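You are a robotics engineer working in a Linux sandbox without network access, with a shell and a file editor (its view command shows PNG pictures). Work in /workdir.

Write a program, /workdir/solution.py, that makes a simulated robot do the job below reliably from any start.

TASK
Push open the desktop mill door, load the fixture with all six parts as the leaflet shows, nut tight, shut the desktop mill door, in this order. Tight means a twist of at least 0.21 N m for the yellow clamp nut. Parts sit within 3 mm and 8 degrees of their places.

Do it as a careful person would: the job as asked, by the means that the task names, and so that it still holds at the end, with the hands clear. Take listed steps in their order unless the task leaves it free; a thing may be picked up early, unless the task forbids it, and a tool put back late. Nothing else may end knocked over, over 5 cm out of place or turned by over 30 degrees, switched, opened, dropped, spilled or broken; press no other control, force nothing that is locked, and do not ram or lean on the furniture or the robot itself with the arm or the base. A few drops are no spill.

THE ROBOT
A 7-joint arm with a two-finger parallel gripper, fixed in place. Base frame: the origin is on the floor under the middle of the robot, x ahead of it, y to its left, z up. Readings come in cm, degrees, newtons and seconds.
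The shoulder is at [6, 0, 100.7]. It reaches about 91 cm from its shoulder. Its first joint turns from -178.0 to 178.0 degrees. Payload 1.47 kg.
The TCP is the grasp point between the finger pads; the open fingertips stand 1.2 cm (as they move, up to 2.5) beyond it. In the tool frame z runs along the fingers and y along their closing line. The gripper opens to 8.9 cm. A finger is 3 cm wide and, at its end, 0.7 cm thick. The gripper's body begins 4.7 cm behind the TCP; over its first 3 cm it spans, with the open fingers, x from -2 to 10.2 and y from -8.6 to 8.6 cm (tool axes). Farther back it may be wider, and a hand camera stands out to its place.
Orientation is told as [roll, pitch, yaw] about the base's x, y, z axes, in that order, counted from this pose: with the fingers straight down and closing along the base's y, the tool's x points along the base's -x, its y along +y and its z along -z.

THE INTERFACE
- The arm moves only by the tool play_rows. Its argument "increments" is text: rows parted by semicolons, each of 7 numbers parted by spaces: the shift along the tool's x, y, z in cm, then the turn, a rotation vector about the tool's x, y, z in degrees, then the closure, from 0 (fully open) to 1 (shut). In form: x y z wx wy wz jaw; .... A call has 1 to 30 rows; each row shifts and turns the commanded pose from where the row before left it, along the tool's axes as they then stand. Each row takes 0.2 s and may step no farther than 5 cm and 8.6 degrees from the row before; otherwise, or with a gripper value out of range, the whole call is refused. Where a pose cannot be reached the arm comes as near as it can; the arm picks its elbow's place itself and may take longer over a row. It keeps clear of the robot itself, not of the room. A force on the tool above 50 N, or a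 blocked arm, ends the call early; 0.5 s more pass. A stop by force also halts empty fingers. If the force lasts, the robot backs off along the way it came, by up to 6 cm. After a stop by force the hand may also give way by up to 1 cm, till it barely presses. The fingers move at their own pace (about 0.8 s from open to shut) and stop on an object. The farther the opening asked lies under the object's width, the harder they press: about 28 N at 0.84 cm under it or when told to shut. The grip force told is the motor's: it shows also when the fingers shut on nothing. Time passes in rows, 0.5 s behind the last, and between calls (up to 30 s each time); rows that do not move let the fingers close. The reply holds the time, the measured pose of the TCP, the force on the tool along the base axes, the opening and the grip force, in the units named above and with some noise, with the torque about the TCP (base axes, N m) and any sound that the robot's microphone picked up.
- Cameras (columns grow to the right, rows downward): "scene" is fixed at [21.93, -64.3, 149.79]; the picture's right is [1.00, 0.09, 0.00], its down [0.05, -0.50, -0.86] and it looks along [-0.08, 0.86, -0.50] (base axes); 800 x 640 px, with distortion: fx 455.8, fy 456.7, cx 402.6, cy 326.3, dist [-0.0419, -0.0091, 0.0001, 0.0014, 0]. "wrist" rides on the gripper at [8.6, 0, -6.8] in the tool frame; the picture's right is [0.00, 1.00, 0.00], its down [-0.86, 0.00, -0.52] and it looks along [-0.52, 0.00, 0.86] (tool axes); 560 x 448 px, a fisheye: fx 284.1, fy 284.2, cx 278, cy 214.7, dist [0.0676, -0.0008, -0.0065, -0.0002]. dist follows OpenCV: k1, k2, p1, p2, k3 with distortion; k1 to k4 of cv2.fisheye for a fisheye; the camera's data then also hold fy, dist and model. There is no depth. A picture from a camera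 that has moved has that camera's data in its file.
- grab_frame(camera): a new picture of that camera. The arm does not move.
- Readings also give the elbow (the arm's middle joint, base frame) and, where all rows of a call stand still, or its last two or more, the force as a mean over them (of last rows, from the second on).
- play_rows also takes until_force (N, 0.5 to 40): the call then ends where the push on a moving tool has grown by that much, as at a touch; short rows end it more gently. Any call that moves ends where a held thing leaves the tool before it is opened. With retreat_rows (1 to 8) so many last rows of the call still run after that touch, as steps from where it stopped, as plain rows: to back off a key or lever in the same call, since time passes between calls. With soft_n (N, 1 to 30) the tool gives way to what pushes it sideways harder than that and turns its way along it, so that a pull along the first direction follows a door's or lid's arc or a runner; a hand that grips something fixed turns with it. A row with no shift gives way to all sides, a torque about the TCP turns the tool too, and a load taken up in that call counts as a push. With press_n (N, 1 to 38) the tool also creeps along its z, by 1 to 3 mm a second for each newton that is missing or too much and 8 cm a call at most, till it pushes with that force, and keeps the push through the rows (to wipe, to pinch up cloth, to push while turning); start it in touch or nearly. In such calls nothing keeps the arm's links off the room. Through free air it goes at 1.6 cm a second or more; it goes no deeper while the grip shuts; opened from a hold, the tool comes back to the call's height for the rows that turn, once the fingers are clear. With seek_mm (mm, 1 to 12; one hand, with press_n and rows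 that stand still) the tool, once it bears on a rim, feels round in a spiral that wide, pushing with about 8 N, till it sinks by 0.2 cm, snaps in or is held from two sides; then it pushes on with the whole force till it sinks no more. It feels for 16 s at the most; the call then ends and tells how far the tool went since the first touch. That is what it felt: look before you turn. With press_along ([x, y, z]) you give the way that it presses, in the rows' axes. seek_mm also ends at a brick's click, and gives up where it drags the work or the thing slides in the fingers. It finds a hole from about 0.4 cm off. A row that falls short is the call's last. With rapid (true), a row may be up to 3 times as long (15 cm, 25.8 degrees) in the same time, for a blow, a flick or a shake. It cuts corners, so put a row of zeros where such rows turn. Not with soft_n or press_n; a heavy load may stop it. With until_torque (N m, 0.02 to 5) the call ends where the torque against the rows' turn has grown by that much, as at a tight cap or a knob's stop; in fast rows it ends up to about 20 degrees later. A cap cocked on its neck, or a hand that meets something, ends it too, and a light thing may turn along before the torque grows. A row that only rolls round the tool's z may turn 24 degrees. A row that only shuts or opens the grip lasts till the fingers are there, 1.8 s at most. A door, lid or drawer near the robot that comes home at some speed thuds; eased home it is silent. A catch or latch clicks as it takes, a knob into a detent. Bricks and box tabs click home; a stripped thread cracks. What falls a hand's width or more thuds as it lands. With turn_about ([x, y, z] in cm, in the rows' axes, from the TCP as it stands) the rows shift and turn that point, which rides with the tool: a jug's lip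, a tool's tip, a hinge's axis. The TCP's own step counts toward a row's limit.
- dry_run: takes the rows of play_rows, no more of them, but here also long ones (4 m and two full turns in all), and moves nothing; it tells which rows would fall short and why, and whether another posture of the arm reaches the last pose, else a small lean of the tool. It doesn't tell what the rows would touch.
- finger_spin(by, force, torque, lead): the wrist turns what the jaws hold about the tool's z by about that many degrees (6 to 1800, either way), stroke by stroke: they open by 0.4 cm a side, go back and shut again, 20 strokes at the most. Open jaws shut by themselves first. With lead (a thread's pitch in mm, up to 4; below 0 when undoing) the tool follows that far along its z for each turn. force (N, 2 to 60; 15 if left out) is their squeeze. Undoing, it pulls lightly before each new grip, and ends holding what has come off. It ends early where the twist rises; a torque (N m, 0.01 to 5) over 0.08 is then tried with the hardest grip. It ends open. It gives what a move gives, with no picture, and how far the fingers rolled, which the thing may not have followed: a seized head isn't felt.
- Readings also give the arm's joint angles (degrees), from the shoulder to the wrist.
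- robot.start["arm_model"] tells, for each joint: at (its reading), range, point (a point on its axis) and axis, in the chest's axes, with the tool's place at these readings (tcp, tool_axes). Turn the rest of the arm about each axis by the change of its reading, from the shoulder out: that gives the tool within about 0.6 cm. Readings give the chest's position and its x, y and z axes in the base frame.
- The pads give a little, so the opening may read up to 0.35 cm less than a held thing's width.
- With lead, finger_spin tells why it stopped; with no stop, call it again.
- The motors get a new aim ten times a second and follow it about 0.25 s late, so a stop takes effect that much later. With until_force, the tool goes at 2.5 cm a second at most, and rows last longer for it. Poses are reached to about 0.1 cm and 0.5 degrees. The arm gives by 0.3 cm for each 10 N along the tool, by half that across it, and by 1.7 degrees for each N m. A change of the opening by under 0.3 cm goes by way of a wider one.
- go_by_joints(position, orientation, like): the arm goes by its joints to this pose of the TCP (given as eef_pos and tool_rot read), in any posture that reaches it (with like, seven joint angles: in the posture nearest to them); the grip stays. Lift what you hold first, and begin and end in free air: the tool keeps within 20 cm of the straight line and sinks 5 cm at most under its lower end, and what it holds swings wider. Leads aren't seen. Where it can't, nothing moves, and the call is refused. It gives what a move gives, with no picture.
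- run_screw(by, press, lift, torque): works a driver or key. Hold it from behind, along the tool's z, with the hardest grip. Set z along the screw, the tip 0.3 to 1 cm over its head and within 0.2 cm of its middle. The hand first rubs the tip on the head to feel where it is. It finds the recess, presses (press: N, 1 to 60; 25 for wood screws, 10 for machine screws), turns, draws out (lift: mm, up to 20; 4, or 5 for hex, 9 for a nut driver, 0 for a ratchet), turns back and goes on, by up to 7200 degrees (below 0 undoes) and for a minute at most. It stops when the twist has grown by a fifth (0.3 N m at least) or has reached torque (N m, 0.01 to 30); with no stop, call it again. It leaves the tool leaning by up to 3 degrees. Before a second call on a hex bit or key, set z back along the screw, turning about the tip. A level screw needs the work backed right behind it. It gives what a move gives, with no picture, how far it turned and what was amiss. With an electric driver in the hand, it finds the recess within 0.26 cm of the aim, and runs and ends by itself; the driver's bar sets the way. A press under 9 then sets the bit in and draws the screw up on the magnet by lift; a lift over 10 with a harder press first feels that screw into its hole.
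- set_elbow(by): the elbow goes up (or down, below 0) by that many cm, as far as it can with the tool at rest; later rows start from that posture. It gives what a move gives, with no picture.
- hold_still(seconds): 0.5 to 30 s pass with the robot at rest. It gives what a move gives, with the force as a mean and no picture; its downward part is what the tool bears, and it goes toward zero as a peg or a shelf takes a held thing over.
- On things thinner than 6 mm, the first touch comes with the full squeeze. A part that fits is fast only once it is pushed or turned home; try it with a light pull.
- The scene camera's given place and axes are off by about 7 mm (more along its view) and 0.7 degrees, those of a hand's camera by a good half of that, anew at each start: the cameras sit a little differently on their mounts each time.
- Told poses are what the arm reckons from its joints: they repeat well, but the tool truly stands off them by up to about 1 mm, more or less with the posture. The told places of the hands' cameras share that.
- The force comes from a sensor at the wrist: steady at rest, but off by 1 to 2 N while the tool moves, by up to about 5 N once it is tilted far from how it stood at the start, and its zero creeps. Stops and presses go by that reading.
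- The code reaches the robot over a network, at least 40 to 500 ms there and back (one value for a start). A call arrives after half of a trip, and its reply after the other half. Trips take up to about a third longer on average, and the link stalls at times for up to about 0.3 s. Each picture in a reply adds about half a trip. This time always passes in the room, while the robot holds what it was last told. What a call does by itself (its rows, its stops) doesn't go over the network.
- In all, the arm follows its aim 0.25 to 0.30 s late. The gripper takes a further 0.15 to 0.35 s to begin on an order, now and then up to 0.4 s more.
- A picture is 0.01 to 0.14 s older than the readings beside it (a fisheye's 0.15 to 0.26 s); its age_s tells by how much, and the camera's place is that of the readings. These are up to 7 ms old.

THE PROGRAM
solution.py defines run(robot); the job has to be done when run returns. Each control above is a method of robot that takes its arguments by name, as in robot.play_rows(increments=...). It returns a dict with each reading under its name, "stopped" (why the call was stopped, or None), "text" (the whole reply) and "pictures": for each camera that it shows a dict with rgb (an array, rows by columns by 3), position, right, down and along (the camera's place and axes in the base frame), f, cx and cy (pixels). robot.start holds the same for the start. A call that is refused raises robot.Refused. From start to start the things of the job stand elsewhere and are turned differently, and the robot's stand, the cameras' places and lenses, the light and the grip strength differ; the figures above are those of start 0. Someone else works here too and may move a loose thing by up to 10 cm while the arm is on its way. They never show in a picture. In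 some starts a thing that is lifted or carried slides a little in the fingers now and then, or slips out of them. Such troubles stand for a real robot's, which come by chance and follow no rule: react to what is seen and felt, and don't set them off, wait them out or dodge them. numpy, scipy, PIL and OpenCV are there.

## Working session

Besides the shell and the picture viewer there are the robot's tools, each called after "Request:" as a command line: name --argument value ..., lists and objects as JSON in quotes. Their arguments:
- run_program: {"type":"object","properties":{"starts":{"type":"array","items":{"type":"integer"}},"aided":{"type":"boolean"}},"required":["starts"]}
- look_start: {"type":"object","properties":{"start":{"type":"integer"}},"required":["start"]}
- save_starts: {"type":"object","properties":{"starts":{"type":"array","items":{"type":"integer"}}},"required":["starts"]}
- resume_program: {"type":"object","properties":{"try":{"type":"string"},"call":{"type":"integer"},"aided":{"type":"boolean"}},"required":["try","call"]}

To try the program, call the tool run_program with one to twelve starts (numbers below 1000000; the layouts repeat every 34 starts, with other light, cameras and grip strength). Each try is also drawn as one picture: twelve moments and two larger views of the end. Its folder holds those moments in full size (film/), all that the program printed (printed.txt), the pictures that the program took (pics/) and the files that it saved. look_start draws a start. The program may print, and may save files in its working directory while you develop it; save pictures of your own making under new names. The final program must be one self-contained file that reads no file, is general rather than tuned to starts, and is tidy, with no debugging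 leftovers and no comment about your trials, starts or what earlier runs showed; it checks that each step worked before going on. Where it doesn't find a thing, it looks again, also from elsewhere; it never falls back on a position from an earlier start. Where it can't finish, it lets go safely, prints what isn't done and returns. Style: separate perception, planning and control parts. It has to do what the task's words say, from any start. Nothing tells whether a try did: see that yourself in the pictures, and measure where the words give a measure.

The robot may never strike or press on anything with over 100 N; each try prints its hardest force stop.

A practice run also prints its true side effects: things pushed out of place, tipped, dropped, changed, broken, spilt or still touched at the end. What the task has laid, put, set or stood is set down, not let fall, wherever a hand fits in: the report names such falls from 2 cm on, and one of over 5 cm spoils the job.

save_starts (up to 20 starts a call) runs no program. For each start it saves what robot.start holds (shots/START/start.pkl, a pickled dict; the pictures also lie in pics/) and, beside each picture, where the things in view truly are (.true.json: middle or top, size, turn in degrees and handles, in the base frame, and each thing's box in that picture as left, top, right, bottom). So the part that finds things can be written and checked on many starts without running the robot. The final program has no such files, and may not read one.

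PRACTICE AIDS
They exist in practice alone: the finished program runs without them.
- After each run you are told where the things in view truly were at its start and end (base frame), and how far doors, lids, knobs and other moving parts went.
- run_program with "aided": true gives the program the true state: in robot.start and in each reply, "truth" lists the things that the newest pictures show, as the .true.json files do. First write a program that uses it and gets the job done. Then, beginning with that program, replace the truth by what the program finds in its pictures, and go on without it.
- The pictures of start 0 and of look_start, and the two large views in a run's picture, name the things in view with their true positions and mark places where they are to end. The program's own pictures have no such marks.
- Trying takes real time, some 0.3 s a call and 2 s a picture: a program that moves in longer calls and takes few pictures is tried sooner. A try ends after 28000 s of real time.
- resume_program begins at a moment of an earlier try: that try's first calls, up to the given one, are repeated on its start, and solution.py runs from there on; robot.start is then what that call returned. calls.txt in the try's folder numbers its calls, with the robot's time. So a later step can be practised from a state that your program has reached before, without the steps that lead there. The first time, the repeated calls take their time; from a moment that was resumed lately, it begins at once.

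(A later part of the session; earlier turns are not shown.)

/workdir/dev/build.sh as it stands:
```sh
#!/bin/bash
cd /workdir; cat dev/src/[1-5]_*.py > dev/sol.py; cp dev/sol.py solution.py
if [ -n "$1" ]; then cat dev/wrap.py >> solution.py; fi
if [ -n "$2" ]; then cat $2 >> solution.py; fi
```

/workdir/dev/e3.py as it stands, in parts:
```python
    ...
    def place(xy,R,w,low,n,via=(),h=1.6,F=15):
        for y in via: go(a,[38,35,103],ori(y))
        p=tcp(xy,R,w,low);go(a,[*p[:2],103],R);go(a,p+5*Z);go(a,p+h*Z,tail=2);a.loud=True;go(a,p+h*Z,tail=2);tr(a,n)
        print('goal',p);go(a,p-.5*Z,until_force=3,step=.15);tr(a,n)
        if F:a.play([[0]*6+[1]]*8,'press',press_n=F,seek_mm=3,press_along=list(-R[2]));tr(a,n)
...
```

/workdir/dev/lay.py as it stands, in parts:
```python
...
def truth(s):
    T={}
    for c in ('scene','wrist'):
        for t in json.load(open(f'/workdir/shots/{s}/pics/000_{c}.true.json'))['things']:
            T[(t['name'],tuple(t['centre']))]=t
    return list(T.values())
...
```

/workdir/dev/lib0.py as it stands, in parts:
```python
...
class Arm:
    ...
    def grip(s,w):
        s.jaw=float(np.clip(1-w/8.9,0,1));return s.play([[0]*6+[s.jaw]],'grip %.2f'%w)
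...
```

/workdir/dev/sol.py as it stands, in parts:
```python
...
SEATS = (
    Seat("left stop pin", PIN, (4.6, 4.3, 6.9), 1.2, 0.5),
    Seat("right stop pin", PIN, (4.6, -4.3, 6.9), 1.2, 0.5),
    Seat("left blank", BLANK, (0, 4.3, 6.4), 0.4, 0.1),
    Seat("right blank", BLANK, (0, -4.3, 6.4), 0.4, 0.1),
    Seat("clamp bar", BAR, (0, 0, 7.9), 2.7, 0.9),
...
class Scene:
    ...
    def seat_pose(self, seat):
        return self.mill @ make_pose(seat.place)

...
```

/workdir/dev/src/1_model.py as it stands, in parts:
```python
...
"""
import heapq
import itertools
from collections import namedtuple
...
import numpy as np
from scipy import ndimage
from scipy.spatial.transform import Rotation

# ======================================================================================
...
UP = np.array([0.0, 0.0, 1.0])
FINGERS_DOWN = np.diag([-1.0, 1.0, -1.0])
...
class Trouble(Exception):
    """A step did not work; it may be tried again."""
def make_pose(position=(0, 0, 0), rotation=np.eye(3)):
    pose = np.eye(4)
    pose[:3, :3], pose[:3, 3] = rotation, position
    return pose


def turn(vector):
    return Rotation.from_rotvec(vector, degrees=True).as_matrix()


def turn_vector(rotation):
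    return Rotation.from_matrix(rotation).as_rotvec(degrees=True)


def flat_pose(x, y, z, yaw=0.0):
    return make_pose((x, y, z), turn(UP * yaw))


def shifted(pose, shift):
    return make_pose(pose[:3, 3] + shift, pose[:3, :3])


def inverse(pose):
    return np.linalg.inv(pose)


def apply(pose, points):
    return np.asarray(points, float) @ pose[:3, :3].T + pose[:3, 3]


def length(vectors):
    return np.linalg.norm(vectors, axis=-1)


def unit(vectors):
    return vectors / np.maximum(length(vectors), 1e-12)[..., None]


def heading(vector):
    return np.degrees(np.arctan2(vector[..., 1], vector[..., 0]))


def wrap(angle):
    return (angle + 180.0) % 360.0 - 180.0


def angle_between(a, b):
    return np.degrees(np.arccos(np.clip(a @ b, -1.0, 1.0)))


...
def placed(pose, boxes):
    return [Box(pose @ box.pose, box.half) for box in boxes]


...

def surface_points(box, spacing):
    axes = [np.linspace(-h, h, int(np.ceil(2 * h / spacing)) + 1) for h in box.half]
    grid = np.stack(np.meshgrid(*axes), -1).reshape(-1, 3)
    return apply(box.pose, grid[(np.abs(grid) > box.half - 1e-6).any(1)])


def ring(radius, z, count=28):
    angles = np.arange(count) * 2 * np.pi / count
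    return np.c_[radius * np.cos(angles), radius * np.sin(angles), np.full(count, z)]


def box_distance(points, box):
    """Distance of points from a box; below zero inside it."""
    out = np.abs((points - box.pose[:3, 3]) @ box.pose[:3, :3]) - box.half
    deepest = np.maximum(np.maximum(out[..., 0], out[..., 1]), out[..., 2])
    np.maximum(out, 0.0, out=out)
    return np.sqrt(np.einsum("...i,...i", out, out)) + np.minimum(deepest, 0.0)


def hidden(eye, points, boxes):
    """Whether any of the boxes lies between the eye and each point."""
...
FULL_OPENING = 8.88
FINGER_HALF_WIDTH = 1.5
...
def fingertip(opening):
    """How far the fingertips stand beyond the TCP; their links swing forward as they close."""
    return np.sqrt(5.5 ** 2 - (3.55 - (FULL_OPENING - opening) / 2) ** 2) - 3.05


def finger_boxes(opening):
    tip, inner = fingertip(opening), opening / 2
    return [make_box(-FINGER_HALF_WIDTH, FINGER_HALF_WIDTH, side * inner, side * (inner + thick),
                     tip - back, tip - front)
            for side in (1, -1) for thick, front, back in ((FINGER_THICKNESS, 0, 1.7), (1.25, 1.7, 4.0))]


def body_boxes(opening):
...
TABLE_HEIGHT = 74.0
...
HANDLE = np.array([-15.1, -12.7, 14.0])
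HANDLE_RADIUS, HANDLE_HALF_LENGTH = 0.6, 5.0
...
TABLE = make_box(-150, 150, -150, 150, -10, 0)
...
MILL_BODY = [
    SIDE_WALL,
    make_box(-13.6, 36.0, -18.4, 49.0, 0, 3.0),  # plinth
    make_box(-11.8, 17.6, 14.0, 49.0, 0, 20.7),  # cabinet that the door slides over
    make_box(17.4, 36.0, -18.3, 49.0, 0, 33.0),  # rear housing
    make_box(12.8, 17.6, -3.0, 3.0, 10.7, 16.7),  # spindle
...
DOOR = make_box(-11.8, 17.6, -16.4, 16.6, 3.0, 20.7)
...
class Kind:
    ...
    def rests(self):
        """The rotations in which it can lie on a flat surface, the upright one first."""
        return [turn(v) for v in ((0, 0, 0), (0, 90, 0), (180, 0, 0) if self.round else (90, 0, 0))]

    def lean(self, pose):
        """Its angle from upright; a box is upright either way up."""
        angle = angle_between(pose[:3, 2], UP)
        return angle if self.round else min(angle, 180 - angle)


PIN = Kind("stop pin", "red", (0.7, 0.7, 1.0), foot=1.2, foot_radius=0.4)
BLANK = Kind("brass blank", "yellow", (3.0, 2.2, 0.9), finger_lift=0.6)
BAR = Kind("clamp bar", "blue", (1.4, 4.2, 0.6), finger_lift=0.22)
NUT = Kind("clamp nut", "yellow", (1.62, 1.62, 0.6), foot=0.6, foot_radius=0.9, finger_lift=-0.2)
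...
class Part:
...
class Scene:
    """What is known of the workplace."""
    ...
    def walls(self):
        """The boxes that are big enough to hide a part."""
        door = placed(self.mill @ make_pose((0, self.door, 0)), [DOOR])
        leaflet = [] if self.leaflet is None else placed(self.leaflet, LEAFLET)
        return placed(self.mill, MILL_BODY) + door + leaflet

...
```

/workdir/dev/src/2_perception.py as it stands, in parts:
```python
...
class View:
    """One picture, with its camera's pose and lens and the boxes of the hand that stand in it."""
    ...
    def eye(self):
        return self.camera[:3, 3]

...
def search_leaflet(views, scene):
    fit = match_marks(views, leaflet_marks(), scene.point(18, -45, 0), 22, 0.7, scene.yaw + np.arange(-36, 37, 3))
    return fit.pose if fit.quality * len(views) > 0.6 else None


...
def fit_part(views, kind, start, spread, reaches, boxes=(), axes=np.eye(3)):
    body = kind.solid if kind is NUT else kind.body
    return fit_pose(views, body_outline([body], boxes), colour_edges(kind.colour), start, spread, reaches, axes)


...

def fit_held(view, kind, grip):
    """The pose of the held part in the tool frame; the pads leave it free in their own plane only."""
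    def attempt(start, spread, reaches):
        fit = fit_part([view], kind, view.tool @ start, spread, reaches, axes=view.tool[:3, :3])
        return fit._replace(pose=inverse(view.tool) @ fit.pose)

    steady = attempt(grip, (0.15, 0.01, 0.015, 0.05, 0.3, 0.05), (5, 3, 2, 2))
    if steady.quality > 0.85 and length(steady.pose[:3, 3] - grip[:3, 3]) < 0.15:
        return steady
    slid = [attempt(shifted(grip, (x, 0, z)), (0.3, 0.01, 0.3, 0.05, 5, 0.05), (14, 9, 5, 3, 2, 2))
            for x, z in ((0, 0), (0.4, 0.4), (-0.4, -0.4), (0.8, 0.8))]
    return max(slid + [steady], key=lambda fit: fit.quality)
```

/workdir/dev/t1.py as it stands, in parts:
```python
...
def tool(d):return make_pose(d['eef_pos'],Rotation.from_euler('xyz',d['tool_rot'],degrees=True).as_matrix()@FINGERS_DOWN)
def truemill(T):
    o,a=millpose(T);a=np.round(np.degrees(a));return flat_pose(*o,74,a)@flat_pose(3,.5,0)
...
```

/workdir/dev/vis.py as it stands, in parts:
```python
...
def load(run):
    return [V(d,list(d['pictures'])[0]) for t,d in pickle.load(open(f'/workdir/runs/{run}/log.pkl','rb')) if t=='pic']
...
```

View /workdir/dev/a.png

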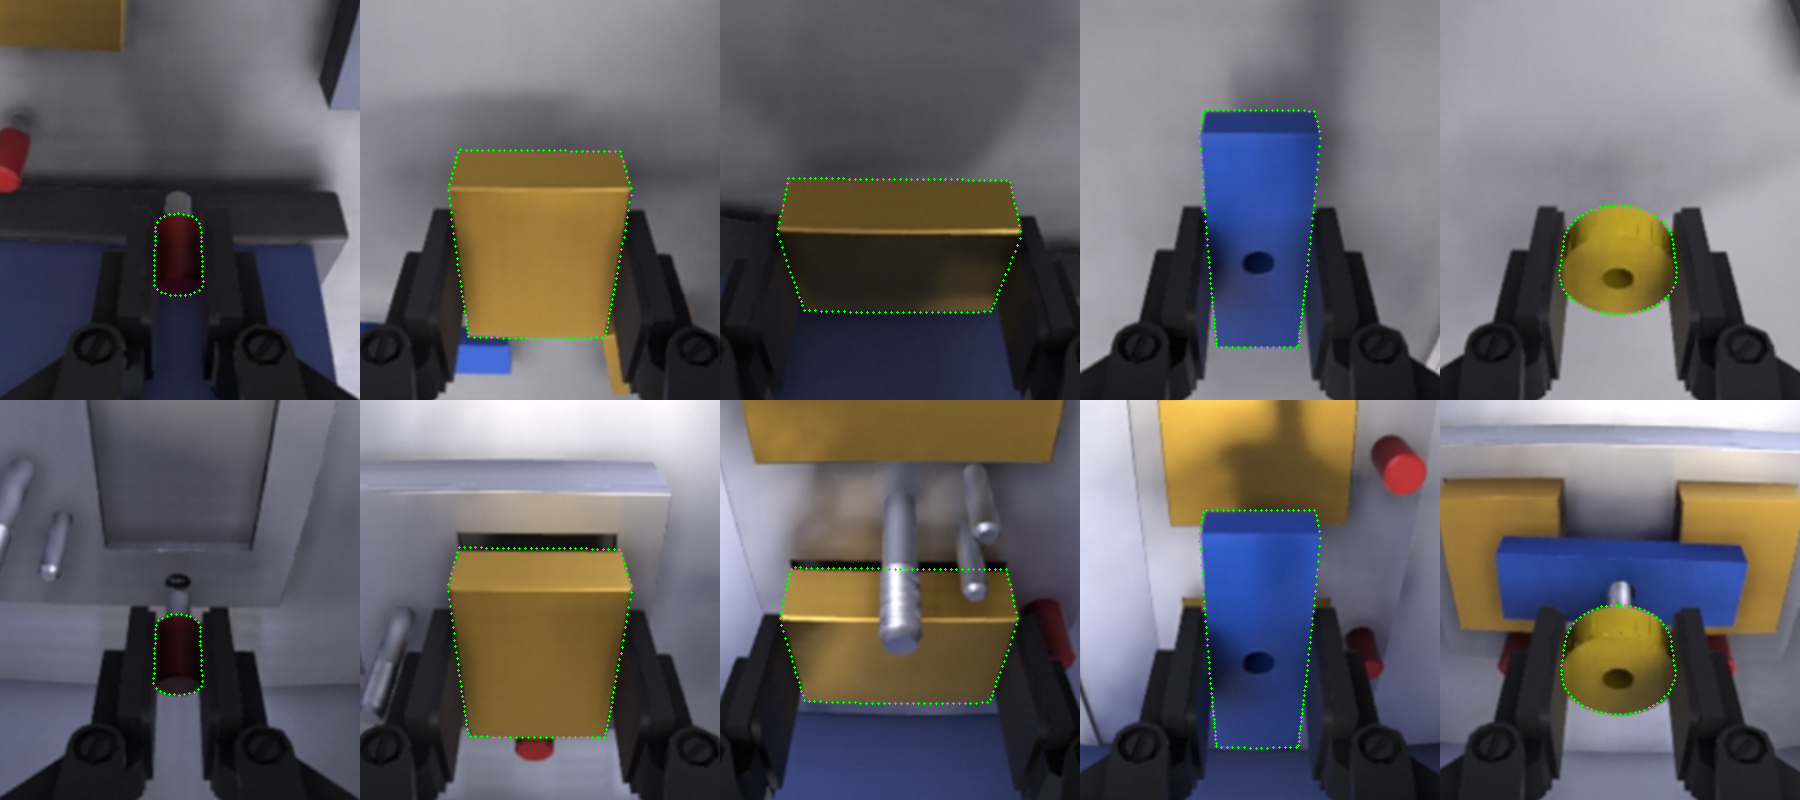

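```bash
cd /workdir && python - <<'EOF'
p='dev/src/2_perception.py';s=open(p).read()
i=s.index('def fit_held')
s=s[:i]+'''def fit_held(view, kind, grip):
    """The pose of the held part in the tool frame. It can only move between the pads, most likely downward."""
    closing = view.tool[:3, 1]
    across = unit(np.cross(UP, closing))
    axes = np.c_[across, closing, np.cross(across, closing)]

    def best(spread):
        starts = [shifted(view.tool @ grip, slide * axes[:, 2]) for slide in (0.0, 0.8)]
        fits = [fit_part([view], kind, start, spread, (12, 8, 5, 3, 2, 2), axes=axes) for start in starts]
        return max(fits, key=lambda fit: fit.quality)

    sunk, free = best((0.015, 0.005, 0.4, 0.05, 0.2, 0.05)), best((0.1, 0.005, 0.4, 0.05, 3.0, 0.05))
    fit = sunk if sunk.quality > free.quality - 0.15 else free
    return fit._replace(pose=inverse(view.tool) @ fit.pose)


def fit_seated(views, kind, pose, boxes):
    """A part at about this place in the fixture, whether it is right down or not."""
    return fit_part(views, kind, pose, (0.2, 0.2, 0.2, 1.0, 1.0, 3.0), (10, 6, 4, 3, 2, 2), boxes)


'''
open(p,'w').write(s)
p='dev/src/1_model.py';s=open(p).read()
s=s.replace('''import heapq
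''','')
s=s.replace('''from scipy import ndimage
''','''from scipy import ndimage
from scipy.sparse.csgraph import dijkstra
''')
s=s.replace('''    pose = np.eye(4)
    pose[:3, :3], pose[:3, 3] = rotation, position
    return pose
''','''    pose = np.tile(np.eye(4), np.shape(rotation)[:-2] + (1, 1))
    pose[..., :3, :3], pose[..., :3, 3] = rotation, position
    return pose
''')
s=s.replace("return make_pose(pose[:3, 3] + shift, pose[:3, :3])","return make_pose(pose[..., :3, 3] + shift, pose[..., :3, :3])")
i=s.index('def surface_points');j=s.index('def ring')
s=s[:i]+s[j:]
s=s.replace("finger_lift=0.6)","finger_lift=0.7)").replace("finger_lift=0.22)","finger_lift=0.42)")
s=s.replace('''    def lean(self, pose):''','''    def symmetries(self):
        """The turns that leave it as it was."""
        turns = np.arange(0, 360, 15)[:, None] * UP if self.round else np.vstack([np.zeros(3), 180 * np.eye(3)])
        return make_pose(rotation=turn(turns))

    def lean(self, pose):''')
s=s.rstrip('\n')+'\n\n\n'
open(p,'w').write(s)
EOF
cat > dev/src/3_planning.py <<'EOF'
# ======================================================================================
# Planning: from poses to grasps and routes
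# ======================================================================================

Place = namedtuple("Place", "pose entry slack")
Plan = namedtuple("Plan", "part grasp width place cost")
Held = namedtuple("Held", "kind grip width")
Setting = namedtuple("Setting", "pose rise cost")
Leg = namedtuple("Leg", "poses near")

HOVER = 5.0  # the hand comes straight down from this height
GRASP_PLAY, RELEASE_PLAY = 1.2, 0.5  # by how much the fingers stand wider than the part
CAGE_OPENING = 4.6
FINGER_MARGIN, BODY_MARGIN, NEAR = 0.1, 0.5, 1.0
ROW_SHIFT, ROW_TURN = 2.5, 7.0
STEEPEST_LEAN = 63.0


def box_gaps(poses, moving, fixed, far=2.5):
    """For each pose and each box that moves with it, the gap to the nearest fixed box (separating axes)."""
    own = poses[:, None] @ np.array([box.pose for box in moving])
    own_half = np.array([box.half for box in moving])
    gaps = np.full(own.shape[:2], far)
    for box in fixed:
        i, j = np.nonzero(box_distance(own[..., :3, 3], box) - length(own_half) < gaps)
        if len(i):
            local = inverse(box.pose) @ own[i, j]
            sides = local[:, :3, :3].transpose(0, 2, 1)
            crossed = unit(np.cross(sides[:, :, None], np.eye(3)).reshape(-1, 9, 3))
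            axes = np.concatenate([np.broadcast_to(np.eye(3), sides.shape), sides, crossed], 1)
            apart = (np.abs(axes @ local[:, :3, 3:]) - np.abs(axes @ local[:, :3, :3]) @ own_half[j, :, None])[..., 0]
            gaps[i, j] = np.minimum(gaps[i, j], (apart - np.abs(axes) @ box.half).max(1))
    return gaps


class Kinematics:
    """The arm's reach. A station is a tool pose as x, y, z, unwound yaw and lean about x and y."""

    EASY = np.array([(-160, 160), (-95, 100), (-80, 80), (50, 168), (-130, 130), (-50, 140), (-145, 145)])
    SPARE = np.array([12, 15, 40, 10, 40, 30, 24])

    def __init__(self, start):
        model = start["arm_model"]
        chest = make_pose(start["chest position"], np.transpose(start["chest axes"]))
        self.angles = np.array(model["at"])
        self.points = apply(chest, model["point"])
        self.axes = unit(np.array(model["axis"]) @ chest[:3, :3].T)
        self.tool = chest @ make_pose(model["tcp"], np.transpose(model["tool_axes"]))
        self.shoulder = self.points[1]

    def stations(self, poses, roll=0.0):
        """The yaw is unwound so that the last joint stands within half a turn of roll."""
        ahead = poses[..., :3, 2]
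        lean = unit(np.cross(ahead, UP)) * angle_between(ahead, -UP)[..., None]
        middle = heading(poses[..., :3, 3] - self.shoulder) - 180 - roll
        yaw = middle + wrap(heading(-(turn(-lean) @ poses[..., :3, :3])[..., 0]) - middle)
        return np.concatenate([poses[..., :3, 3], yaw[..., None], lean[..., :2]], -1)

    @staticmethod
    def poses(stations):
        lean = turn(stations[:, 4:] @ np.eye(2, 3))
        return make_pose(stations[:, :3], lean @ turn(stations[:, 3:4] * UP) @ FINGERS_DOWN)

    def forward(self, angles):
        """The tool's poses, and the points and axes of the joints."""
        frames, points, axes = np.tile(np.eye(4), (len(angles), 1, 1)), [], []
        for point, axis, change in zip(self.points, self.axes, (angles - self.angles).T):
            points.append(frames[:, :3] @ np.r_[point, 1])
            axes.append(frames[:, :3, :3] @ axis)
            rotation = turn(change[:, None] * axis)
            frames = frames @ make_pose(point - rotation @ point, rotation)
        return frames @ self.tool, np.stack(points, 1), np.stack(axes, 1)

    def solve(self, stations):
        """With the elbow up: the strain (1 at the limit of reach or of a joint) and the joints' points."""
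        goals = self.poses(stations)
        bearing = heading(stations[:, :3] - self.shoulder)
        angles = np.tile([0.0, 15, 0, 110, 0, 55, 0], (len(stations), 1))
        angles[:, 0], angles[:, 6] = bearing, bearing - 180 - stations[:, 3]
        upright = np.array([0, 0, 4e-4, 0, 1e-4, 0, 0])
        for _ in range(14):
            tools, points, axes = self.forward(angles)
            miss = np.c_[goals[:, :3, 3] - tools[:, :3, 3],
                         0.4 * turn_vector(goals[:, :3, :3] @ tools[:, :3, :3].transpose(0, 2, 1))]
            slopes = np.concatenate([np.radians(np.cross(axes, tools[:, None, :3, 3] - points)), 0.4 * axes], 2)
            step = np.linalg.solve(slopes @ slopes.transpose(0, 2, 1) + np.diag(upright / 8 + 2e-4),
                                   slopes @ miss[..., None] - (upright / 8 * angles)[..., None])[..., 0]
            angles += step / np.maximum(1, np.abs(step).max(1, keepdims=True) / 20)
        beyond = np.maximum(self.EASY[:, 0] - angles, angles - self.EASY[:, 1]) / self.SPARE
        return np.maximum(beyond.max(1), 0) + 2 * np.maximum(length(miss) - 0.3, 0), points


def grasp_choices(part):
    """Tool poses whose pads get a good hold of the part, with their costs, for each width of the part."""
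    kind, rotation = part.kind, part.pose[:3, :3]
    if kind.round:
        closings = {2 * kind.half[0]: ring(1, 0, 24)}
        touch = np.linspace(-0.95, 0.95, 20)[:, None] * UP * kind.half
        offsets, least_hold = (0, -0.5, 0.5, -1.0, 1.0), 0.4
    else:
        closings = {2 * half: np.array([axis, -axis]) for half, axis in zip(kind.half, np.eye(3))}
        touch = np.array(list(itertools.product(np.linspace(-0.9, 0.9, 10), repeat=3))) * kind.half
        offsets, least_hold = (0, -0.5, 0.5, -1.3, 1.3, -2.2, 2.2), 0.12
    for width, directions in closings.items():
        tip, poses, costs = fingertip(width), [], []
        for closing in directions @ rotation.T:
            if abs(closing[2]) > 0.55:
                continue
            side = unit(np.cross(UP, closing))
            down = np.cross(side, closing)
            underside = (kind.body @ rotation.T @ down).max()
            lifts = {kind.finger_lift: 0.0, 0.22: 0.3} if kind.lean(part.pose) < 45 else {0.22: 0.0, 1.2: 0.0}
            for pitch in (0, -10, 10, -20, 20, -30, 30, -45, 45, -60, 60):
                axes = np.c_[side, closing, down] @ turn((0, pitch, 0))
                for offset, (lift, extra) in itertools.product(offsets, lifts.items()):
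                    depth = min(underside, 3.7 - underside) - lift - FINGER_HALF_WIDTH * abs(axes[:, 0] @ down)
                    poses.append(make_pose(part.position + offset * side + depth * down - tip * axes[:, 2], axes))
                    costs.append(extra + 0.7 * abs(offset) + 6 * max(width + GRASP_PLAY - FULL_OPENING, 0))
        if poses:
            poses = np.array(poses)
            local = (inverse(poses) @ part.pose)[:, :3] @ np.c_[touch, np.ones(len(touch))].T
            hold = ((np.abs(local[:, 0]) < FINGER_HALF_WIDTH) & (local[:, 2] < tip)).mean(1)
            good = hold >= least_hold
            yield width, poses[good], (np.array(costs) + 2 * least_hold / np.maximum(hold, 0.01))[good]


def grasp_opening(width):
    return min(width + GRASP_PLAY, FULL_OPENING)


class Planner:
    def __init__(self, kinematics, scene):
        self.kinematics, self.scene = kinematics, scene
        self.failures = []  # tool poses at which something went wrong; they are shunned

    # ---- What a pose costs

    def slack(self, poses, opening, obstacles, held=None):
        """By how much the hand and what it holds stay clear, beyond their margins."""
        boxes = finger_boxes(opening) + body_boxes(opening)
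        margins = [FINGER_MARGIN if box.pose[2, 3] > -4.5 else BODY_MARGIN for box in boxes]
        if held:
            boxes += placed(held.grip, held.kind.boxes)
            margins += [FINGER_MARGIN] * len(held.kind.boxes)
        return (box_gaps(poses, boxes, obstacles) - margins).min(1)

    def strain(self, stations):
        """Zero where the arm is at ease; over 1 where it is out of reach or its links come near the mill."""
        strain, joints = self.kinematics.solve(stations)
        ahead = self.kinematics.poses(stations)[:, :3, 2]
        balls = [(joints[:, 3] + share * (joints[:, 5] - joints[:, 3]), 7.0) for share in (0, 0.3, 0.6, 0.8)]
        balls += [(joints[:, 5], 6.0)] + [(stations[:, :3] - back * ahead, 4.6) for back in (20, 25)]
        centres, radii = np.array([ball[0] for ball in balls]), np.array([[ball[1]] for ball in balls])
        solids = self.scene.walls() + placed(self.scene.mill, [TABLE])
        gap = np.min([(box_distance(centres, box) - radii).min(0) for box in solids], 0)
        return np.maximum(strain, (3.0 - gap) / 2.2)

    def shunned(self, poses):
        """How many of the failures lie near each pose."""
        return sum((length(poses[:, :3, 3] - bad[:3, 3]) < 2.5)
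                   & (np.einsum("nij,ij->n", poses[:, :3, :3], bad[:3, :3]) > 2.9) for bad in self.failures)

    def rate(self, poses, opening, obstacles, heights=(0.0, HOVER / 2, HOVER), roomy=0.6):
        """The cost of coming straight down to each pose; infinite where that can't be done."""
        lean = angle_between(poses[:, :3, 2], -UP)
        costs = np.where(lean < STEEPEST_LEAN, lean / 20 + (lean / 30) ** 2 + 4 * self.shunned(poses), np.inf)
        for height in heights:
            live = np.isfinite(costs)
            slack = self.slack(shifted(poses[live], height * UP), opening, obstacles)
            costs[live] += np.where(slack < 0, np.inf, np.maximum(1 - slack / roomy, 0))
        for height in {heights[0], heights[-1]}:
            live = np.isfinite(costs)
            if live.any():
                strain = self.strain(self.kinematics.stations(shifted(poses[live], height * UP)))
                costs[live] += np.where(strain > 1, np.inf, 1.5 * strain)
        return costs

    def turning(self, poses, yaw):
        """A small cost for the wrist's turn from an unwound yaw."""
        return np.abs(self.kinematics.stations(poses)[:, 3] - yaw) / 200

    def wrist_yaw(self, point, yaw):
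        """The unwound yaw of a hand at this point that is turned by yaw against the mill."""
        return self.kinematics.stations(make_pose(point, turn(UP * (self.scene.yaw + yaw)) @ FINGERS_DOWN))[3]

    # ---- Looking, and the door

    def look_pose(self, target, distance, yaw, camera):
        """A tool pose whose camera has the target in the part of its picture that the fingers leave free."""
        tilt = np.cross(unit((target - self.kinematics.shoulder) * (1, 1, 0)), UP)
        rotations = np.array([turn(tilt * lean) @ turn(UP * (self.scene.yaw + spin)) @ FINGERS_DOWN
                              for lean in (0, -15, 15, 30, 45) for spin in range(0, 360, 15)])
        sights = rotations @ (-0.33, 0, 0.94)
        for away in (distance, distance + 8, distance + 16):
            eyes = target - away * sights
            poses = make_pose(eyes - rotations @ camera, rotations)
            costs = self.rate(poses, FULL_OPENING, self.scene.obstacles(), (-1.5, 0.0), roomy=1.5)
            costs += 4 * self.turning(poses, self.wrist_yaw(target, yaw))
            costs += 20 * hidden(target, eyes, self.scene.walls())
            if np.isfinite(costs.min()):
                return poses[costs.argmin()]
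        raise Trouble("no place to look from")

    def cage_pose(self, slide):
        """A tool pose with the door's handle loosely between the fingers, that can follow it to slide."""
        scene = self.scene
        rotations = np.array([scene.mill[:3, :3] @ turn(UP * yaw) @ turn((roll, 0, 0)) @ turn((0, -pitch, 0))
                              @ turn(UP * flip) @ FINGERS_DOWN
                              for yaw in (0, -15, 15, 30) for roll in (0, 12, 24) for pitch in (0, 15, 30, 45)
                              for flip in (0, 180)])
        knob = scene.point(*HANDLE + (0, scene.door, HANDLE_HALF_LENGTH - 1.0))
        poses = make_pose(knob - rotations[:, :, 2] * (fingertip(CAGE_OPENING) - 1.5), rotations)
        way = scene.mill[:3, 1] * (slide - scene.door + np.sign(slide - scene.door) * CAGE_OPENING / 2)
        costs = self.rate(poses, CAGE_OPENING, scene.obstacles()) + 2 * np.abs(poses[:, :3, 1] @ scene.mill[:3, 0])
        beside = placed(scene.mill, MILL_BODY + [DOOR])
        for share in (0.5, 1.0):
            costs += self.rate(shifted(poses, share * way), CAGE_OPENING, beside)
        if not np.isfinite(costs.min()):
            raise Trouble("the door's handle is out of reach")
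        return poses[costs.argmin()]

    # ---- Grasping and setting down

    def settings(self, kind, grips, width, place, obstacles):
        """For each grip, the best tool pose that has the part at the place, and how far short of it to let go."""
        poses = (place.pose @ kind.symmetries() @ inverse(grips)[:, None]).reshape(-1, 4, 4)
        costs, rises = np.full(len(poses), np.inf), np.zeros(len(poses))
        for rise in np.arange(0, place.slack + 0.01, 0.25):
            left = np.nonzero(np.isinf(costs))[0]
            costs[left] = self.rate(shifted(poses[left], rise * UP), width + RELEASE_PLAY, obstacles) + 4 * rise
            rises[left] = rise
        costs += self.turning(poses, self.wrist_yaw(place.pose[:3, 3], -15))
        best = costs.reshape(len(grips), -1).argmin(1) + np.arange(len(grips)) * (len(poses) // len(grips))
        return [Setting(poses[i], rises[i], costs[i]) for i in best]

    def setting(self, held, place):
        setting = self.settings(held.kind, held.grip[None], held.width, place, self.scene.obstacles())[0]
        return setting if np.isfinite(setting.cost) else None

    def grasps(self, part, obstacles):
        """The grasps that can be done, as (width, poses, costs) with the cheapest first."""
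        groups = []
        for width, poses, costs in grasp_choices(part):
            costs = costs + self.rate(poses, grasp_opening(width), obstacles)
            costs += self.turning(poses, self.wrist_yaw(self.scene.point(0, 0, 0), -15))
            order = np.argsort(costs)[:np.isfinite(costs).sum()]
            groups.append((width, poses[order], costs[order]))
        return groups

    def pair(self, part, grasps, place, obstacles):
        """The cheapest of the grasps with which the part can be set on the place, or None."""
        best = None
        for width, poses, costs in grasps:
            for first in range(0, len(poses), 16):
                if best and costs[first] > best.cost - 2:
                    break
                batch = poses[first:first + 16]
                settings = self.settings(part.kind, inverse(batch) @ part.pose, width, place, obstacles)
                totals = costs[first:first + 16] + [setting.cost for setting in settings]
                if totals.min() < (best.cost if best else np.inf):
                    best = Plan(part, batch[totals.argmin()], width, place, totals.min())
        return best

    def transfer(self, part, place):
        obstacles = self.scene.obstacles(without=part)
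        return self.pair(part, self.grasps(part, obstacles), place, obstacles)

    def free_places(self, kind, rest, obstacles):
        """Places on the table with room round them, for a part in this resting rotation."""
        spots = apply(self.scene.mill, list(itertools.product(range(-14, 8, 3), range(-48, -29, 3), [0])))
        room = np.min([box_distance(spots + UP, box) for box in obstacles if box.half[0] < TABLE.half[0]], 0)
        reach = length((spots - self.kinematics.shoulder)[:, :2])
        for spot in spots[np.argsort(np.abs(reach - 46) / 8 - np.minimum(room, 9))[:3]]:
            for yaw in [0] if kind.round and abs(rest[2, 2]) > 0.5 else range(0, 360 if kind.round else 180, 45):
                pose = make_pose(spot + UP * kind.depth(rest), turn(UP * (self.scene.yaw + yaw)) @ rest)
                yield Place(pose, 0.0, 0.25)

    def relay(self, part, place):
        """A plan that sets the part down where, or more nearly the way up that, it can be grasped for the place."""
        kind, obstacles = part.kind, self.scene.obstacles(without=part)
        grasps, nearer = self.grasps(part, obstacles), None
        for rest in kind.rests():
            for between in self.free_places(kind, rest, obstacles):
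                plan = self.pair(part, grasps, between, obstacles)
                if plan:
                    moved = Part(kind, between.pose)
                    if place is None or self.pair(moved, self.grasps(moved, obstacles), place, obstacles):
                        return plan
                    nearer = nearer or plan
        return nearer

    # ---- Routes

    def waypoints(self, start, goal):
        """Stations between two stations, those two first: round the front of the side wall and over it."""
        scene = self.scene
        spots = [end[:3] + shift for end in (start, goal) for shift in (0 * UP, 5 * UP)]
        for end in (start, goal):
            x, y, z = scene.local(end[:3])
            spots += [scene.point(x, y, 29), scene.point(x, y, 39), scene.point(x, -33 if y < -17 else -2, z)]
        spots += [scene.point(*spot) for spot in (
            (-19.5, -27, 10), (-19.5, -9, 10), (-19.5, -27, 15), (-19.5, -8, 15), (-9, -2, 15),
            (-6, -34, 10), (-6, -33, 29), (-6, -3, 29), (-14, -18, 39))]
        bearing = heading(scene.point(-19.5, -18, 0) - self.kinematics.shoulder)
        yaws = [start[3], goal[3]] + [bearing - (bearing - scene.yaw - yaw) % 360 for yaw in (0, -30, -90, 90)]
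        postures = [start[3:], goal[3:]] + [(yaw, 0, 0) for yaw in yaws]
        return np.array([start, goal] + [np.r_[spot, posture] for spot in spots for posture in postures])

    def stretch(self, a, b, opening, held, obstacles, leaving):
        """The straight way between two stations: its legs and its extra cost, infinite if it is barred."""
        rows = int(max(length(b[:3] - a[:3]) / ROW_SHIFT, (abs(b[3] - a[3]) + length(b[4:] - a[4:])) / ROW_TURN)) + 1
        stations = np.linspace(a, b, 3 * rows + 1)
        poses = self.kinematics.poses(stations)
        slack = self.slack(poses, opening, obstacles, held)
        if slack.min() < (min(slack[0], 0) if leaving else 0) - 0.05:
            return [], np.inf
        strain = self.strain(stations[::3])
        if strain.max() > (max(strain[0], 1) if leaving else 1) + 0.1:
            return [], np.inf
        near = ndimage.minimum_filter1d(slack, 9, mode="nearest")[2::3] < NEAR
        legs = [Leg([poses[3 * row + 3] for row in run], close)
                for close, run in itertools.groupby(range(rows), key=lambda row: near[row])]
        return legs, (3 * np.maximum(NEAR - slack, 0).sum() + 2 * (strain ** 2).sum()
                      + 60 * np.max(self.shunned(poses[len(poses) // 2 if leaving else 0:])))

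    def route(self, start, roll, goal, opening, held=None):
        """The legs of a free way for the tool. A held part is kept low where there is room for that."""
        nodes = self.waypoints(self.kinematics.stations(start, roll), self.kinematics.stations(goal))
        obstacles = self.scene.obstacles()
        free = (self.slack(self.kinematics.poses(nodes), opening, obstacles, held) > 0) & (self.strain(nodes) < 1.1)
        nodes = nodes[free | (np.arange(len(nodes)) < 2)]
        steps = nodes[:, None] - nodes
        heights = np.maximum((nodes[:, None, 2] + nodes[:, 2]) / 2 - TABLE_HEIGHT - 12, 0)
        costs = length(steps[..., :3]) * (1 + heights / 8 * bool(held)) + 0.1 * length(steps[..., 3:]) + 4
        costs[np.array([hidden(node[:3], nodes[:, :3], self.scene.walls()) for node in nodes])] = np.inf
        legs = {}
        while True:
            totals, before = dijkstra(costs, indices=0, return_predecessors=True)
            if np.isinf(totals[1]) or len(legs) > 1500:
                raise Trouble("no free way for the hand")
            path = [1]
            while path[0] != 0:
                path.insert(0, before[path[0]])
            edges = list(zip(path, path[1:]))
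            untried = [edge for edge in edges if edge not in legs]
            if not untried:
                return [leg for edge in edges for leg in legs[edge]]
            for a, b in untried:
                legs[a, b], extra = self.stretch(nodes[a], nodes[b], opening, held, obstacles, a == 0)
                costs[a, b] = 0.8 * costs[a, b] + extra / (1 + len(legs) / 60)


EOF
cat > dev/t5.py <<'EOF'
from t1 import *
K={'pin':PIN,'blank':BLANK,'bar':BAR,'nut':NUT}
def world(s):
    d=pickle.load(open(f'/workdir/shots/{s}/start.pkl','rb'));T=truth(s);sc=Scene();sc.mill=truemill(T)
    for t in T:
        n=t['name'].split()[-1]
        if n in K:
            k=K[n];sc.loose.append(Part(k,flat_pose(*t['centre'][:2],74+k.depth(np.eye(3)),t['yaw']+90)))
        if n=='leaflet': sc.lt=t
    return d,sc
if __name__=='__main__':
    d,sc=world(0);print(sc.lt);print([t for t in truth(0) if 'blank' in t['name'] or 'bar' in t['name']])
    print([(s,len(world(s)[1].loose),hasattr(world(s)[1],'lt')) for s in range(34)])
    kin=Kinematics(d);L=[x for t,x in pickle.load(open('/workdir/runs/007_start0/log.pkl','rb')) if t.startswith('move')]
    st=np.array([kin.stations(tool(x),x['joint angles'][6]) for x in L]);t=time.time();print(kin.solve(st)[0],time.time()-t,len(st))
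    print(np.abs(kin.poses(st)-[tool(x) for x in L]).max())
EOF
dev/build.sh 2>/dev/null; cd dev; OMP_NUM_THREADS=1 python t5.py
```

```text
Traceback (most recent call last):
  File "/workdir/dev/t5.py", line 12, in <module>
    d,sc=world(0);print(sc.lt);print([t for t in truth(0) if 'blank' in t['name'] or 'bar' in t['name']])
                        ^^^^^
AttributeError: 'Scene' object has no attribute 'lt'
```

```bash
cd /workdir/dev; sed -i 's/print(sc.lt);//' t5.py;  OMP_NUM_THREADS=1 python t5.py
```

```text
[{'name': 'brass blank', 'centre': [50.9, 26.6, 74.9], 'size': [4.4, 6.0, 1.8], 'yaw': 99.0, 'tilt': 0, 'foot_top_z': [74.0, 75.8], 'box': [208, 173, 244, 216]}, {'name': 'brass blank', 'centre': [39.5, 21.6, 74.9], 'size': [4.4, 6.0, 1.8], 'yaw': 86.0, 'tilt': 0, 'foot_top_z': [74.0, 75.8], 'box': [166, 97, 205, 146]}, {'name': 'blue clamp bar', 'centre': [50.7, 15.2, 74.6], 'size': [8.4, 2.8, 1.2], 'yaw': 87.0, 'tilt': 0, 'foot_top_z': [74.0, 75.2], 'box': [132, 183, 185, 204]}]
[(0, 6, False), (1, 6, False), (2, 6, True), (3, 6, False), (4, 6, True), (5, 6, True), (6, 6, False), (7, 6, False), (8, 6, False), (9, 6, False), (10, 6, False), (11, 6, False), (12, 6, True), (13, 6, False), (14, 6, False), (15, 6, False), (16, 6, False), (17, 6, False), (18, 6, False), (19, 6, False), (20, 6, False), (21, 6, False), (22, 6, False), (23, 6, False), (24, 6, False), (25, 6, True), (26, 6, False), (27, 6, False), (28, 6, False), (29, 6, False), (30, 6, False), (31, 6, False), (32, 6, False), (33, 6, False)]
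[0.   0.   0.   0.   0.   0.   0.   0.   0.   0.   0.   0.   0.   0.   0.   0.   0.   0.   0.   0.   0.   0.   0.   0.   0.   0.   0.   0.   0.   0.   0.   0.   0.
 0.   0.   0.02 0.04 0.   0.   0.   0.02 0.08 0.   0.   0.   0.   0.   0.05 0.   0.   0.   0.   0.   0.   0.   0.   0.   0.   0.   0.   0.   0.   0.   0.   0.   0.
 0.   0.   0.   0.   0.   0.   0.   0.   0.   0.   0.   0.   0.   0.15 0.26 0.19 0.   0.   0.   0.   0.   0.  ] 0.017821311950683594 88
6.218810189029256e-14
```

```bash
cd /workdir/dev; cat > t6.py <<'EOF'
from t5 import *
def desc(sc,kin,p):
    st=kin.stations(p);return f"yaw {wrap(st[3]-sc.yaw):.0f} lean {length(st[4:]):.0f}"
def rdesc(sc,legs):
    P=np.array([p[:3,3] for l in legs for p in l.poses]);return f"[{len(legs)} legs {len(P)} rows near {sum(len(l.poses) for l in legs if l.near)} top {P[:,2].max()-74:.0f}]"
for s in map(int,sys.argv[1:]):
    d,sc=world(s);sc.leaflet=search_leaflet([View(p) for p in d['pictures'].values()],sc)
    kin=Kinematics(d);pl=Planner(kin,sc);cur=tool(d);roll=d['joint angles'][6];cam=np.array([8.6,0,-6.8]);t0=time.time()
    print('==',s,None if sc.leaflet is None else sc.local(sc.leaflet[:3,3]))
    def go(g,o,held=None):
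        global cur,roll
        t=time.time();legs=pl.route(cur,roll,g,o,held);cur=g;roll=0;return rdesc(sc,legs)+f'{time.time()-t:.1f}s'
    try:
        for tg,D,y in (((-5,-30,0),36,0),((3,-40,0),36,-30)):
            p=pl.look_pose(sc.point(*tg),D,y,cam);print(' look',desc(sc,kin,p),go(p,8.88),end='')
        p=pl.cage_pose(31);print('\n door',desc(sc,kin,p),go(shifted(p,5*UP),4.6),end='');sc.door=31;cur=shifted(cur,31*sc.mill[:3,1])
        for y in (0,-60):
            p=pl.look_pose(sc.point(3.5,0,5.9),16,y,cam);print(' fix',desc(sc,kin,p),go(p,8.88),end='')
        print()
        for seat in SEATS:
          while seat not in sc.seated:
            t=time.time();place=Place(sc.seat_pose(seat),seat.entry,seat.slack);parts=[p for p in sc.loose if p.kind is seat.kind]
            plans=[x for x in (pl.transfer(p,place) for p in parts) if x] or [x for x in (pl.relay(p,place) for p in parts) if x]
            if not plans:raise Trouble('NO PLAN '+seat.name)
            P=min(plans,key=lambda x:x.cost);t=time.time()-t;held=Held(seat.kind,inverse(P.grasp)@P.part.pose,P.width)
            r1=go(shifted(P.grasp,5*UP),grasp_opening(P.width));sc.loose.remove(P.part);S=pl.setting(held,P.place)
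            print(f' {seat.name[:11]:11} {"" if P.place is place else "RELAY"} {sc.local(P.part.position)[:2].round(0)} c{P.cost:.1f} {t:.1f}s',desc(sc,kin,P.grasp),held.grip[[0,2],3].round(1),r1,'->',desc(sc,kin,S.pose),S.rise,go(shifted(S.pose,5*UP),P.width,held))
            if P.place is place:sc.seated[seat]=Part(seat.kind,place.pose)
            else:sc.loose.append(Part(seat.kind,P.place.pose))
        p=pl.cage_pose(0);print(' shut',desc(sc,kin,p),go(shifted(p,5*UP),4.6),f'total {time.time()-t0:.0f}s')
    except Trouble as e:print('TROUBLE',e)
EOF
export OMP_NUM_THREADS=1 OPENBLAS_NUM_THREADS=1; timeout 500 python t6.py 0 1 20
```

```text
== 0 [ 19.4 -47.1   0. ]
 look yaw 0 lean 0 [1 legs 7 rows near 0 top 31]0.1s look yaw -30 lean 0 [1 legs 5 rows near 0 top 27]0.1s
 door yaw -180 lean 12 [2 legs 24 rows near 5 top 27]0.1s fix yaw 0 lean 0 [5 legs 31 rows near 11 top 24]0.2s fix yaw -30 lean 0 [1 legs 5 rows near 0 top 14]0.1s
 left stop p  [  0. -22.] c5.6 0.4s yaw -91 lean 10 [-0.4  1.9] [5 legs 19 rows near 9 top 29]0.2s -> yaw -15 lean 10 0.0 [5 legs 37 rows near 8 top 15]0.5s
 right stop   [ -6. -22.] c6.2 0.2s yaw 108 lean 20 [-0.1  2.2] [5 legs 59 rows near 4 top 29]0.1s -> yaw -15 lean 20 0.0 [4 legs 64 rows near 0 top 15]0.3s
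 left blank   [ -2. -28.] c2.5 0.2s yaw -4 lean 0 [-0.5  2.1] [6 legs 27 rows near 4 top 29]0.3s -> yaw -0 lean 0 0.0 [5 legs 26 rows near 3 top 15]0.3s
 right blank RELAY [ 10. -23.] c3.9 0.3s yaw 99 lean 10 [-0.5  2.2] [6 legs 62 rows near 8 top 29]0.1s -> yaw -90 lean 10 0.0 [2 legs 28 rows near 1 top 8]0.0s
 right blank  [  7. -48.] c3.3 0.1s yaw -180 lean 0 [-0.5  2.1] [1 legs 15 rows near 0 top 8]0.0s -> yaw 0 lean 0 0.0 [6 legs 44 rows near 5 top 15]0.3s
 clamp bar    [ 10. -35.] c5.8 0.1s yaw -93 lean 0 [0.  2.2] [3 legs 30 rows near 0 top 29]0.3s -> yaw -90 lean 0 0.75 [8 legs 31 rows near 11 top 15]0.3s
 clamp nut    [-11. -39.] c1.8 0.3s yaw -20 lean 0 [-0.   1.6] [5 legs 27 rows near 8 top 15]0.4s -> yaw -15 lean 0 0.0 [3 legs 24 rows near 0 top 17]0.2s
 shut yaw 0 lean 12 [3 legs 14 rows near 6 top 24]0.3s total 6s
== 1 [ 20.8 -42.9   0. ]
 look yaw 0 lean 0 [1 legs 5 rows near 0 top 35]0.1s look yaw -30 lean 0 [1 legs 5 rows near 0 top 27]0.1s
 door yaw -3 lean 28 [2 legs 12 rows near 4 top 27]0.1s fix yaw 0 lean 15 [3 legs 15 rows near 2 top 23]0.2s fix yaw -60 lean 15 [1 legs 9 rows near 0 top 14]0.1s
 left stop p  [ -1. -38.] c3.7 1.4s yaw -33 lean 10 [0.1 2. ] [5 legs 27 rows near 5 top 13]0.6s -> yaw -120 lean 10 0.0 [7 legs 32 rows near 10 top 15]0.7s
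 right stop   [ -3. -42.] c1.8 0.5s yaw -26 lean 0 [-0.   1.7] [5 legs 34 rows near 4 top 29]0.3s -> yaw -15 lean 0 0.0 [3 legs 27 rows near 0 top 14]0.4s
 left blank   [ -6. -32.] c3.6 0.4s yaw 4 lean 10 [-0.5  2.4] [4 legs 24 rows near 3 top 13]0.5s -> yaw 0 lean 10 0.0 [4 legs 23 rows near 4 top 15]0.5s
 right blank  [  6. -41.] c3.2 0.2s yaw -161 lean 0 [-0.5  2.1] [4 legs 50 rows near 0 top 13]0.3s -> yaw 0 lean 0 0.0 [4 legs 36 rows near 0 top 13]0.5s
 clamp bar    [  8. -29.] c5.5 0.1s yaw -40 lean 0 [-0.   2.2] [3 legs 27 rows near 0 top 29]0.5s -> yaw -90 lean 0 0.75 [5 legs 29 rows near 5 top 15]0.3s
 clamp nut    [-15. -17.] c4.5 0.2s yaw 8 lean 20 [-0.1  2.1] [3 legs 26 rows near 6 top 15]0.4s -> yaw -15 lean 20 0.0 [3 legs 13 rows near 1 top 17]0.3s
 shut yaw -180 lean 24 [3 legs 31 rows near 8 top 24]0.4s total 9s
== 20 [ 21.46 -42.53   0.  ]
 look yaw 15 lean 0 [1 legs 43 rows near 0 top 38]0.1s look yaw -60 lean 0 [1 legs 41 rows near 0 top 27]0.1s
 door yaw -180 lean 0 [2 legs 18 rows near 3 top 27]0.1s fix yaw -30 lean 0 [5 legs 28 rows near 6 top 24]0.3s fix yaw -30 lean 0 [1 legs 1 rows near 0 top 14]0.1s
 left stop p  [-17. -11.] c1.9 0.8s yaw -35 lean 0 [0.  1.7] [3 legs 11 rows near 3 top 14]0.1s -> yaw -30 lean 0 0.0 [3 legs 14 rows near 6 top 14]0.3s
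 right stop   [-20. -21.] c2.0 0.4s yaw -56 lean 0 [0.  1.7] [3 legs 17 rows near 5 top 13]0.3s -> yaw -30 lean 0 0.0 [2 legs 15 rows near 0 top 14]0.3s
 left blank   [-12. -51.] c4.2 0.3s yaw 135 lean 0 [0.5 2.1] [5 legs 47 rows near 3 top 13]0.1s -> yaw -180 lean 0 0.0 [5 legs 29 rows near 8 top 15]0.5s
 right blank  [  5. -26.] c4.6 0.1s yaw 66 lean 0 [0.5 2.1] [5 legs 26 rows near 8 top 29]0.1s -> yaw -180 lean 0 0.0 [7 legs 42 rows near 7 top 15]0.4s
 clamp bar    [  3. -43.] c5.5 0.1s yaw -65 lean 0 [-0.   2.2] [6 legs 40 rows near 6 top 15]0.5s -> yaw -90 lean 0 0.75 [5 legs 29 rows near 5 top 15]0.1s
 clamp nut    [ -3. -29.] c1.8 0.3s yaw -146 lean 0 [0.  1.6] [3 legs 31 rows near 0 top 29]0.4s -> yaw -30 lean 0 0.0 [6 legs 35 rows near 6 top 17]0.3s
 shut yaw -180 lean 0 [3 legs 32 rows near 6 top 24]0.5s total 7s
```

```bash
cd /workdir/dev; sed -i 's/np.arange(0, place.slack + 0.01, 0.25)/np.arange(0, place.slack + 0.01, 0.2)/' src/3_planning.py; ./build.sh 2>/dev/null; export OMP_NUM_THREADS=1 OPENBLAS_NUM_THREADS=1; (python t6.py $(seq 0 16) > o1.txt &  python t6.py $(seq 17 33) > o2.txt; wait); cat o1.txt o2.txt | grep -E "==|TROUBLE|RELAY|lean [3-6]|c[7-9]\.|c1[0-9]\." | cut -c1-200
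```

```text
== 0 [ 19.4 -47.1   0. ]
 right blank RELAY [ 10. -23.] c3.9 0.3s yaw 99 lean 10 [-0.5  2.2] [6 legs 62 rows near 8 top 29]0.1s -> yaw -90 lean 10 0.0 [2 legs 28 rows near 1 top 8]0.1s
== 1 [ 20.8 -42.9   0. ]
== 2 [ 14.5 -45.7   0. ]
 clamp bar    [ -4. -23.] c9.2 0.2s yaw 72 lean 10 [-2.2  2.9] [6 legs 62 rows near 4 top 29]0.3s -> yaw 90 lean 10 0.2 [8 legs 24 rows near 11 top 15]0.3s
== 3 [ 19.4 -49.9   0. ]
== 4 [ 22.2 -39.4   0. ]
== 5 [ 20.1 -42.2   0. ]
== 6 None
 clamp bar    [ -6. -23.] c8.9 0.1s yaw 120 lean 10 [-2.2  2.9] [6 legs 54 rows near 4 top 29]0.2s -> yaw 90 lean 10 0.2 [9 legs 25 rows near 12 top 15]0.7s
== 7 [ 18.49 -43.52   0.  ]
== 8 [ 15.9 -39.4   0. ]
 clamp bar    [ -3. -22.] c10.7 0.1s yaw 117 lean 20 [-0.4  1.8] [7 legs 62 rows near 7 top 15]0.7s -> yaw 0 lean 20 0.0 [5 legs 64 rows near 2 top 14]0.3s
== 9 [ 20.8 -40.8   0. ]
== 10 [ 18.  -41.5   0. ]
 right blank RELAY [ -3. -24.] c4.2 0.4s yaw 97 lean 0 [-1.3  1.8] [6 legs 59 rows near 4 top 29]0.5s -> yaw 90 lean 0 0.0 [1 legs 3 rows near 0 top 8]0.1s
== 11 [ 20.8 -45.    0. ]
 clamp bar    [ -5. -24.] c8.1 0.2s yaw -28 lean 10 [2.2 2.9] [6 legs 23 rows near 10 top 13]0.5s -> yaw -90 lean 10 0.2 [5 legs 28 rows near 3 top 15]0.2s
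== 12 [ 20.8 -42.2   0. ]
 right blank RELAY [  2. -22.] c6.4 0.2s yaw 94 lean 20 [0.1 2.3] [5 legs 38 rows near 4 top 29]0.1s -> yaw 90 lean 20 0.0 [1 legs 4 rows near 0 top 8]0.1s
== 13 [ 16.52 -41.54   0.  ]
== 14 [ 18.  -42.2   0. ]
== 15 [ 20.8 -45.    0. ]
 right blank  [ -6. -24.] c11.6 0.1s yaw 153 lean 30 [-0.9  3.4] [6 legs 44 rows near 8 top 29]0.6s -> yaw 0 lean 30 0.0 [7 legs 55 rows near 10 top 15]0.2s
== 16 [ 16.6 -40.1   0. ]
 clamp bar    [  4. -24.] c7.7 0.1s yaw 100 lean 10 [0.  1.4] [8 legs 58 rows near 13 top 29]0.1s -> yaw 0 lean 10 0.0 [7 legs 52 rows near 7 top 14]0.4s
== 17 [ 15.9 -39.4   0. ]
== 18 [ 26.4 -42.9   0. ]
== 19 [ 19.4 -40.1   0. ]
== 20 [ 21.46 -42.53   0.  ]
== 21 [ 26.4 -39.4   0. ]
== 22 [ 24.43 -43.52   0.  ]
 clamp bar    [  1. -25.] c8.2 0.1s yaw -160 lean 10 [2.2 2.9] [4 legs 24 rows near 6 top 15]0.6s -> yaw -90 lean 10 0.2 [9 legs 29 rows near 13 top 15]0.1s
== 23 [ 15.2 -44.3   0. ]
 clamp bar    [  2. -23.] c9.4 0.1s yaw 77 lean 10 [-1.3  1.6] [6 legs 64 rows near 4 top 29]0.1s -> yaw -0 lean 10 0.0 [6 legs 69 rows near 6 top 14]0.5s
== 24 [ 15.2 -47.1   0. ]
== 25 [ 20.8 -43.6   0. ]
 right blank RELAY [ -0. -22.] c5.6 0.3s yaw 74 lean 20 [0.1 2.3] [6 legs 66 rows near 7 top 29]0.1s -> yaw -90 lean 20 0.0 [2 legs 34 rows near 1 top 8]0.1s
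== 26 [ 22.2 -44.3   0. ]
== 27 [ 15.9 -40.8   0. ]
== 28 [ 19.98 -45.     0.  ]
 clamp bar    [  4. -22.] c9.8 0.1s yaw 114 lean 20 [0.1 1.7] [8 legs 32 rows near 12 top 29]0.2s -> yaw 0 lean 20 0.0 [5 legs 62 rows near 2 top 15]0.6s
== 29 [ 21.5 -46.4   0. ]
 right blank  [  7. -25.] c7.3 0.1s yaw -151 lean 10 [2.2 2.7] [6 legs 34 rows near 6 top 29]0.2s -> yaw -180 lean 10 0.0 [5 legs 27 rows near 10 top 15]0.2s
== 30 [ 11.  -41.5   0. ]
== 31 [ 15.53 -38.57   0.  ]
== 32 [ 17.3 -43.6   0. ]
 clamp bar    [  8. -24.] c8.4 0.1s yaw 89 lean 10 [0.  2.5] [7 legs 58 rows near 7 top 29]0.1s -> yaw -90 lean 10 0.6000000000000001 [9 legs 58 rows near 15 top 15]0.4s
== 33 [ 15.2 -42.9   0. ]
```

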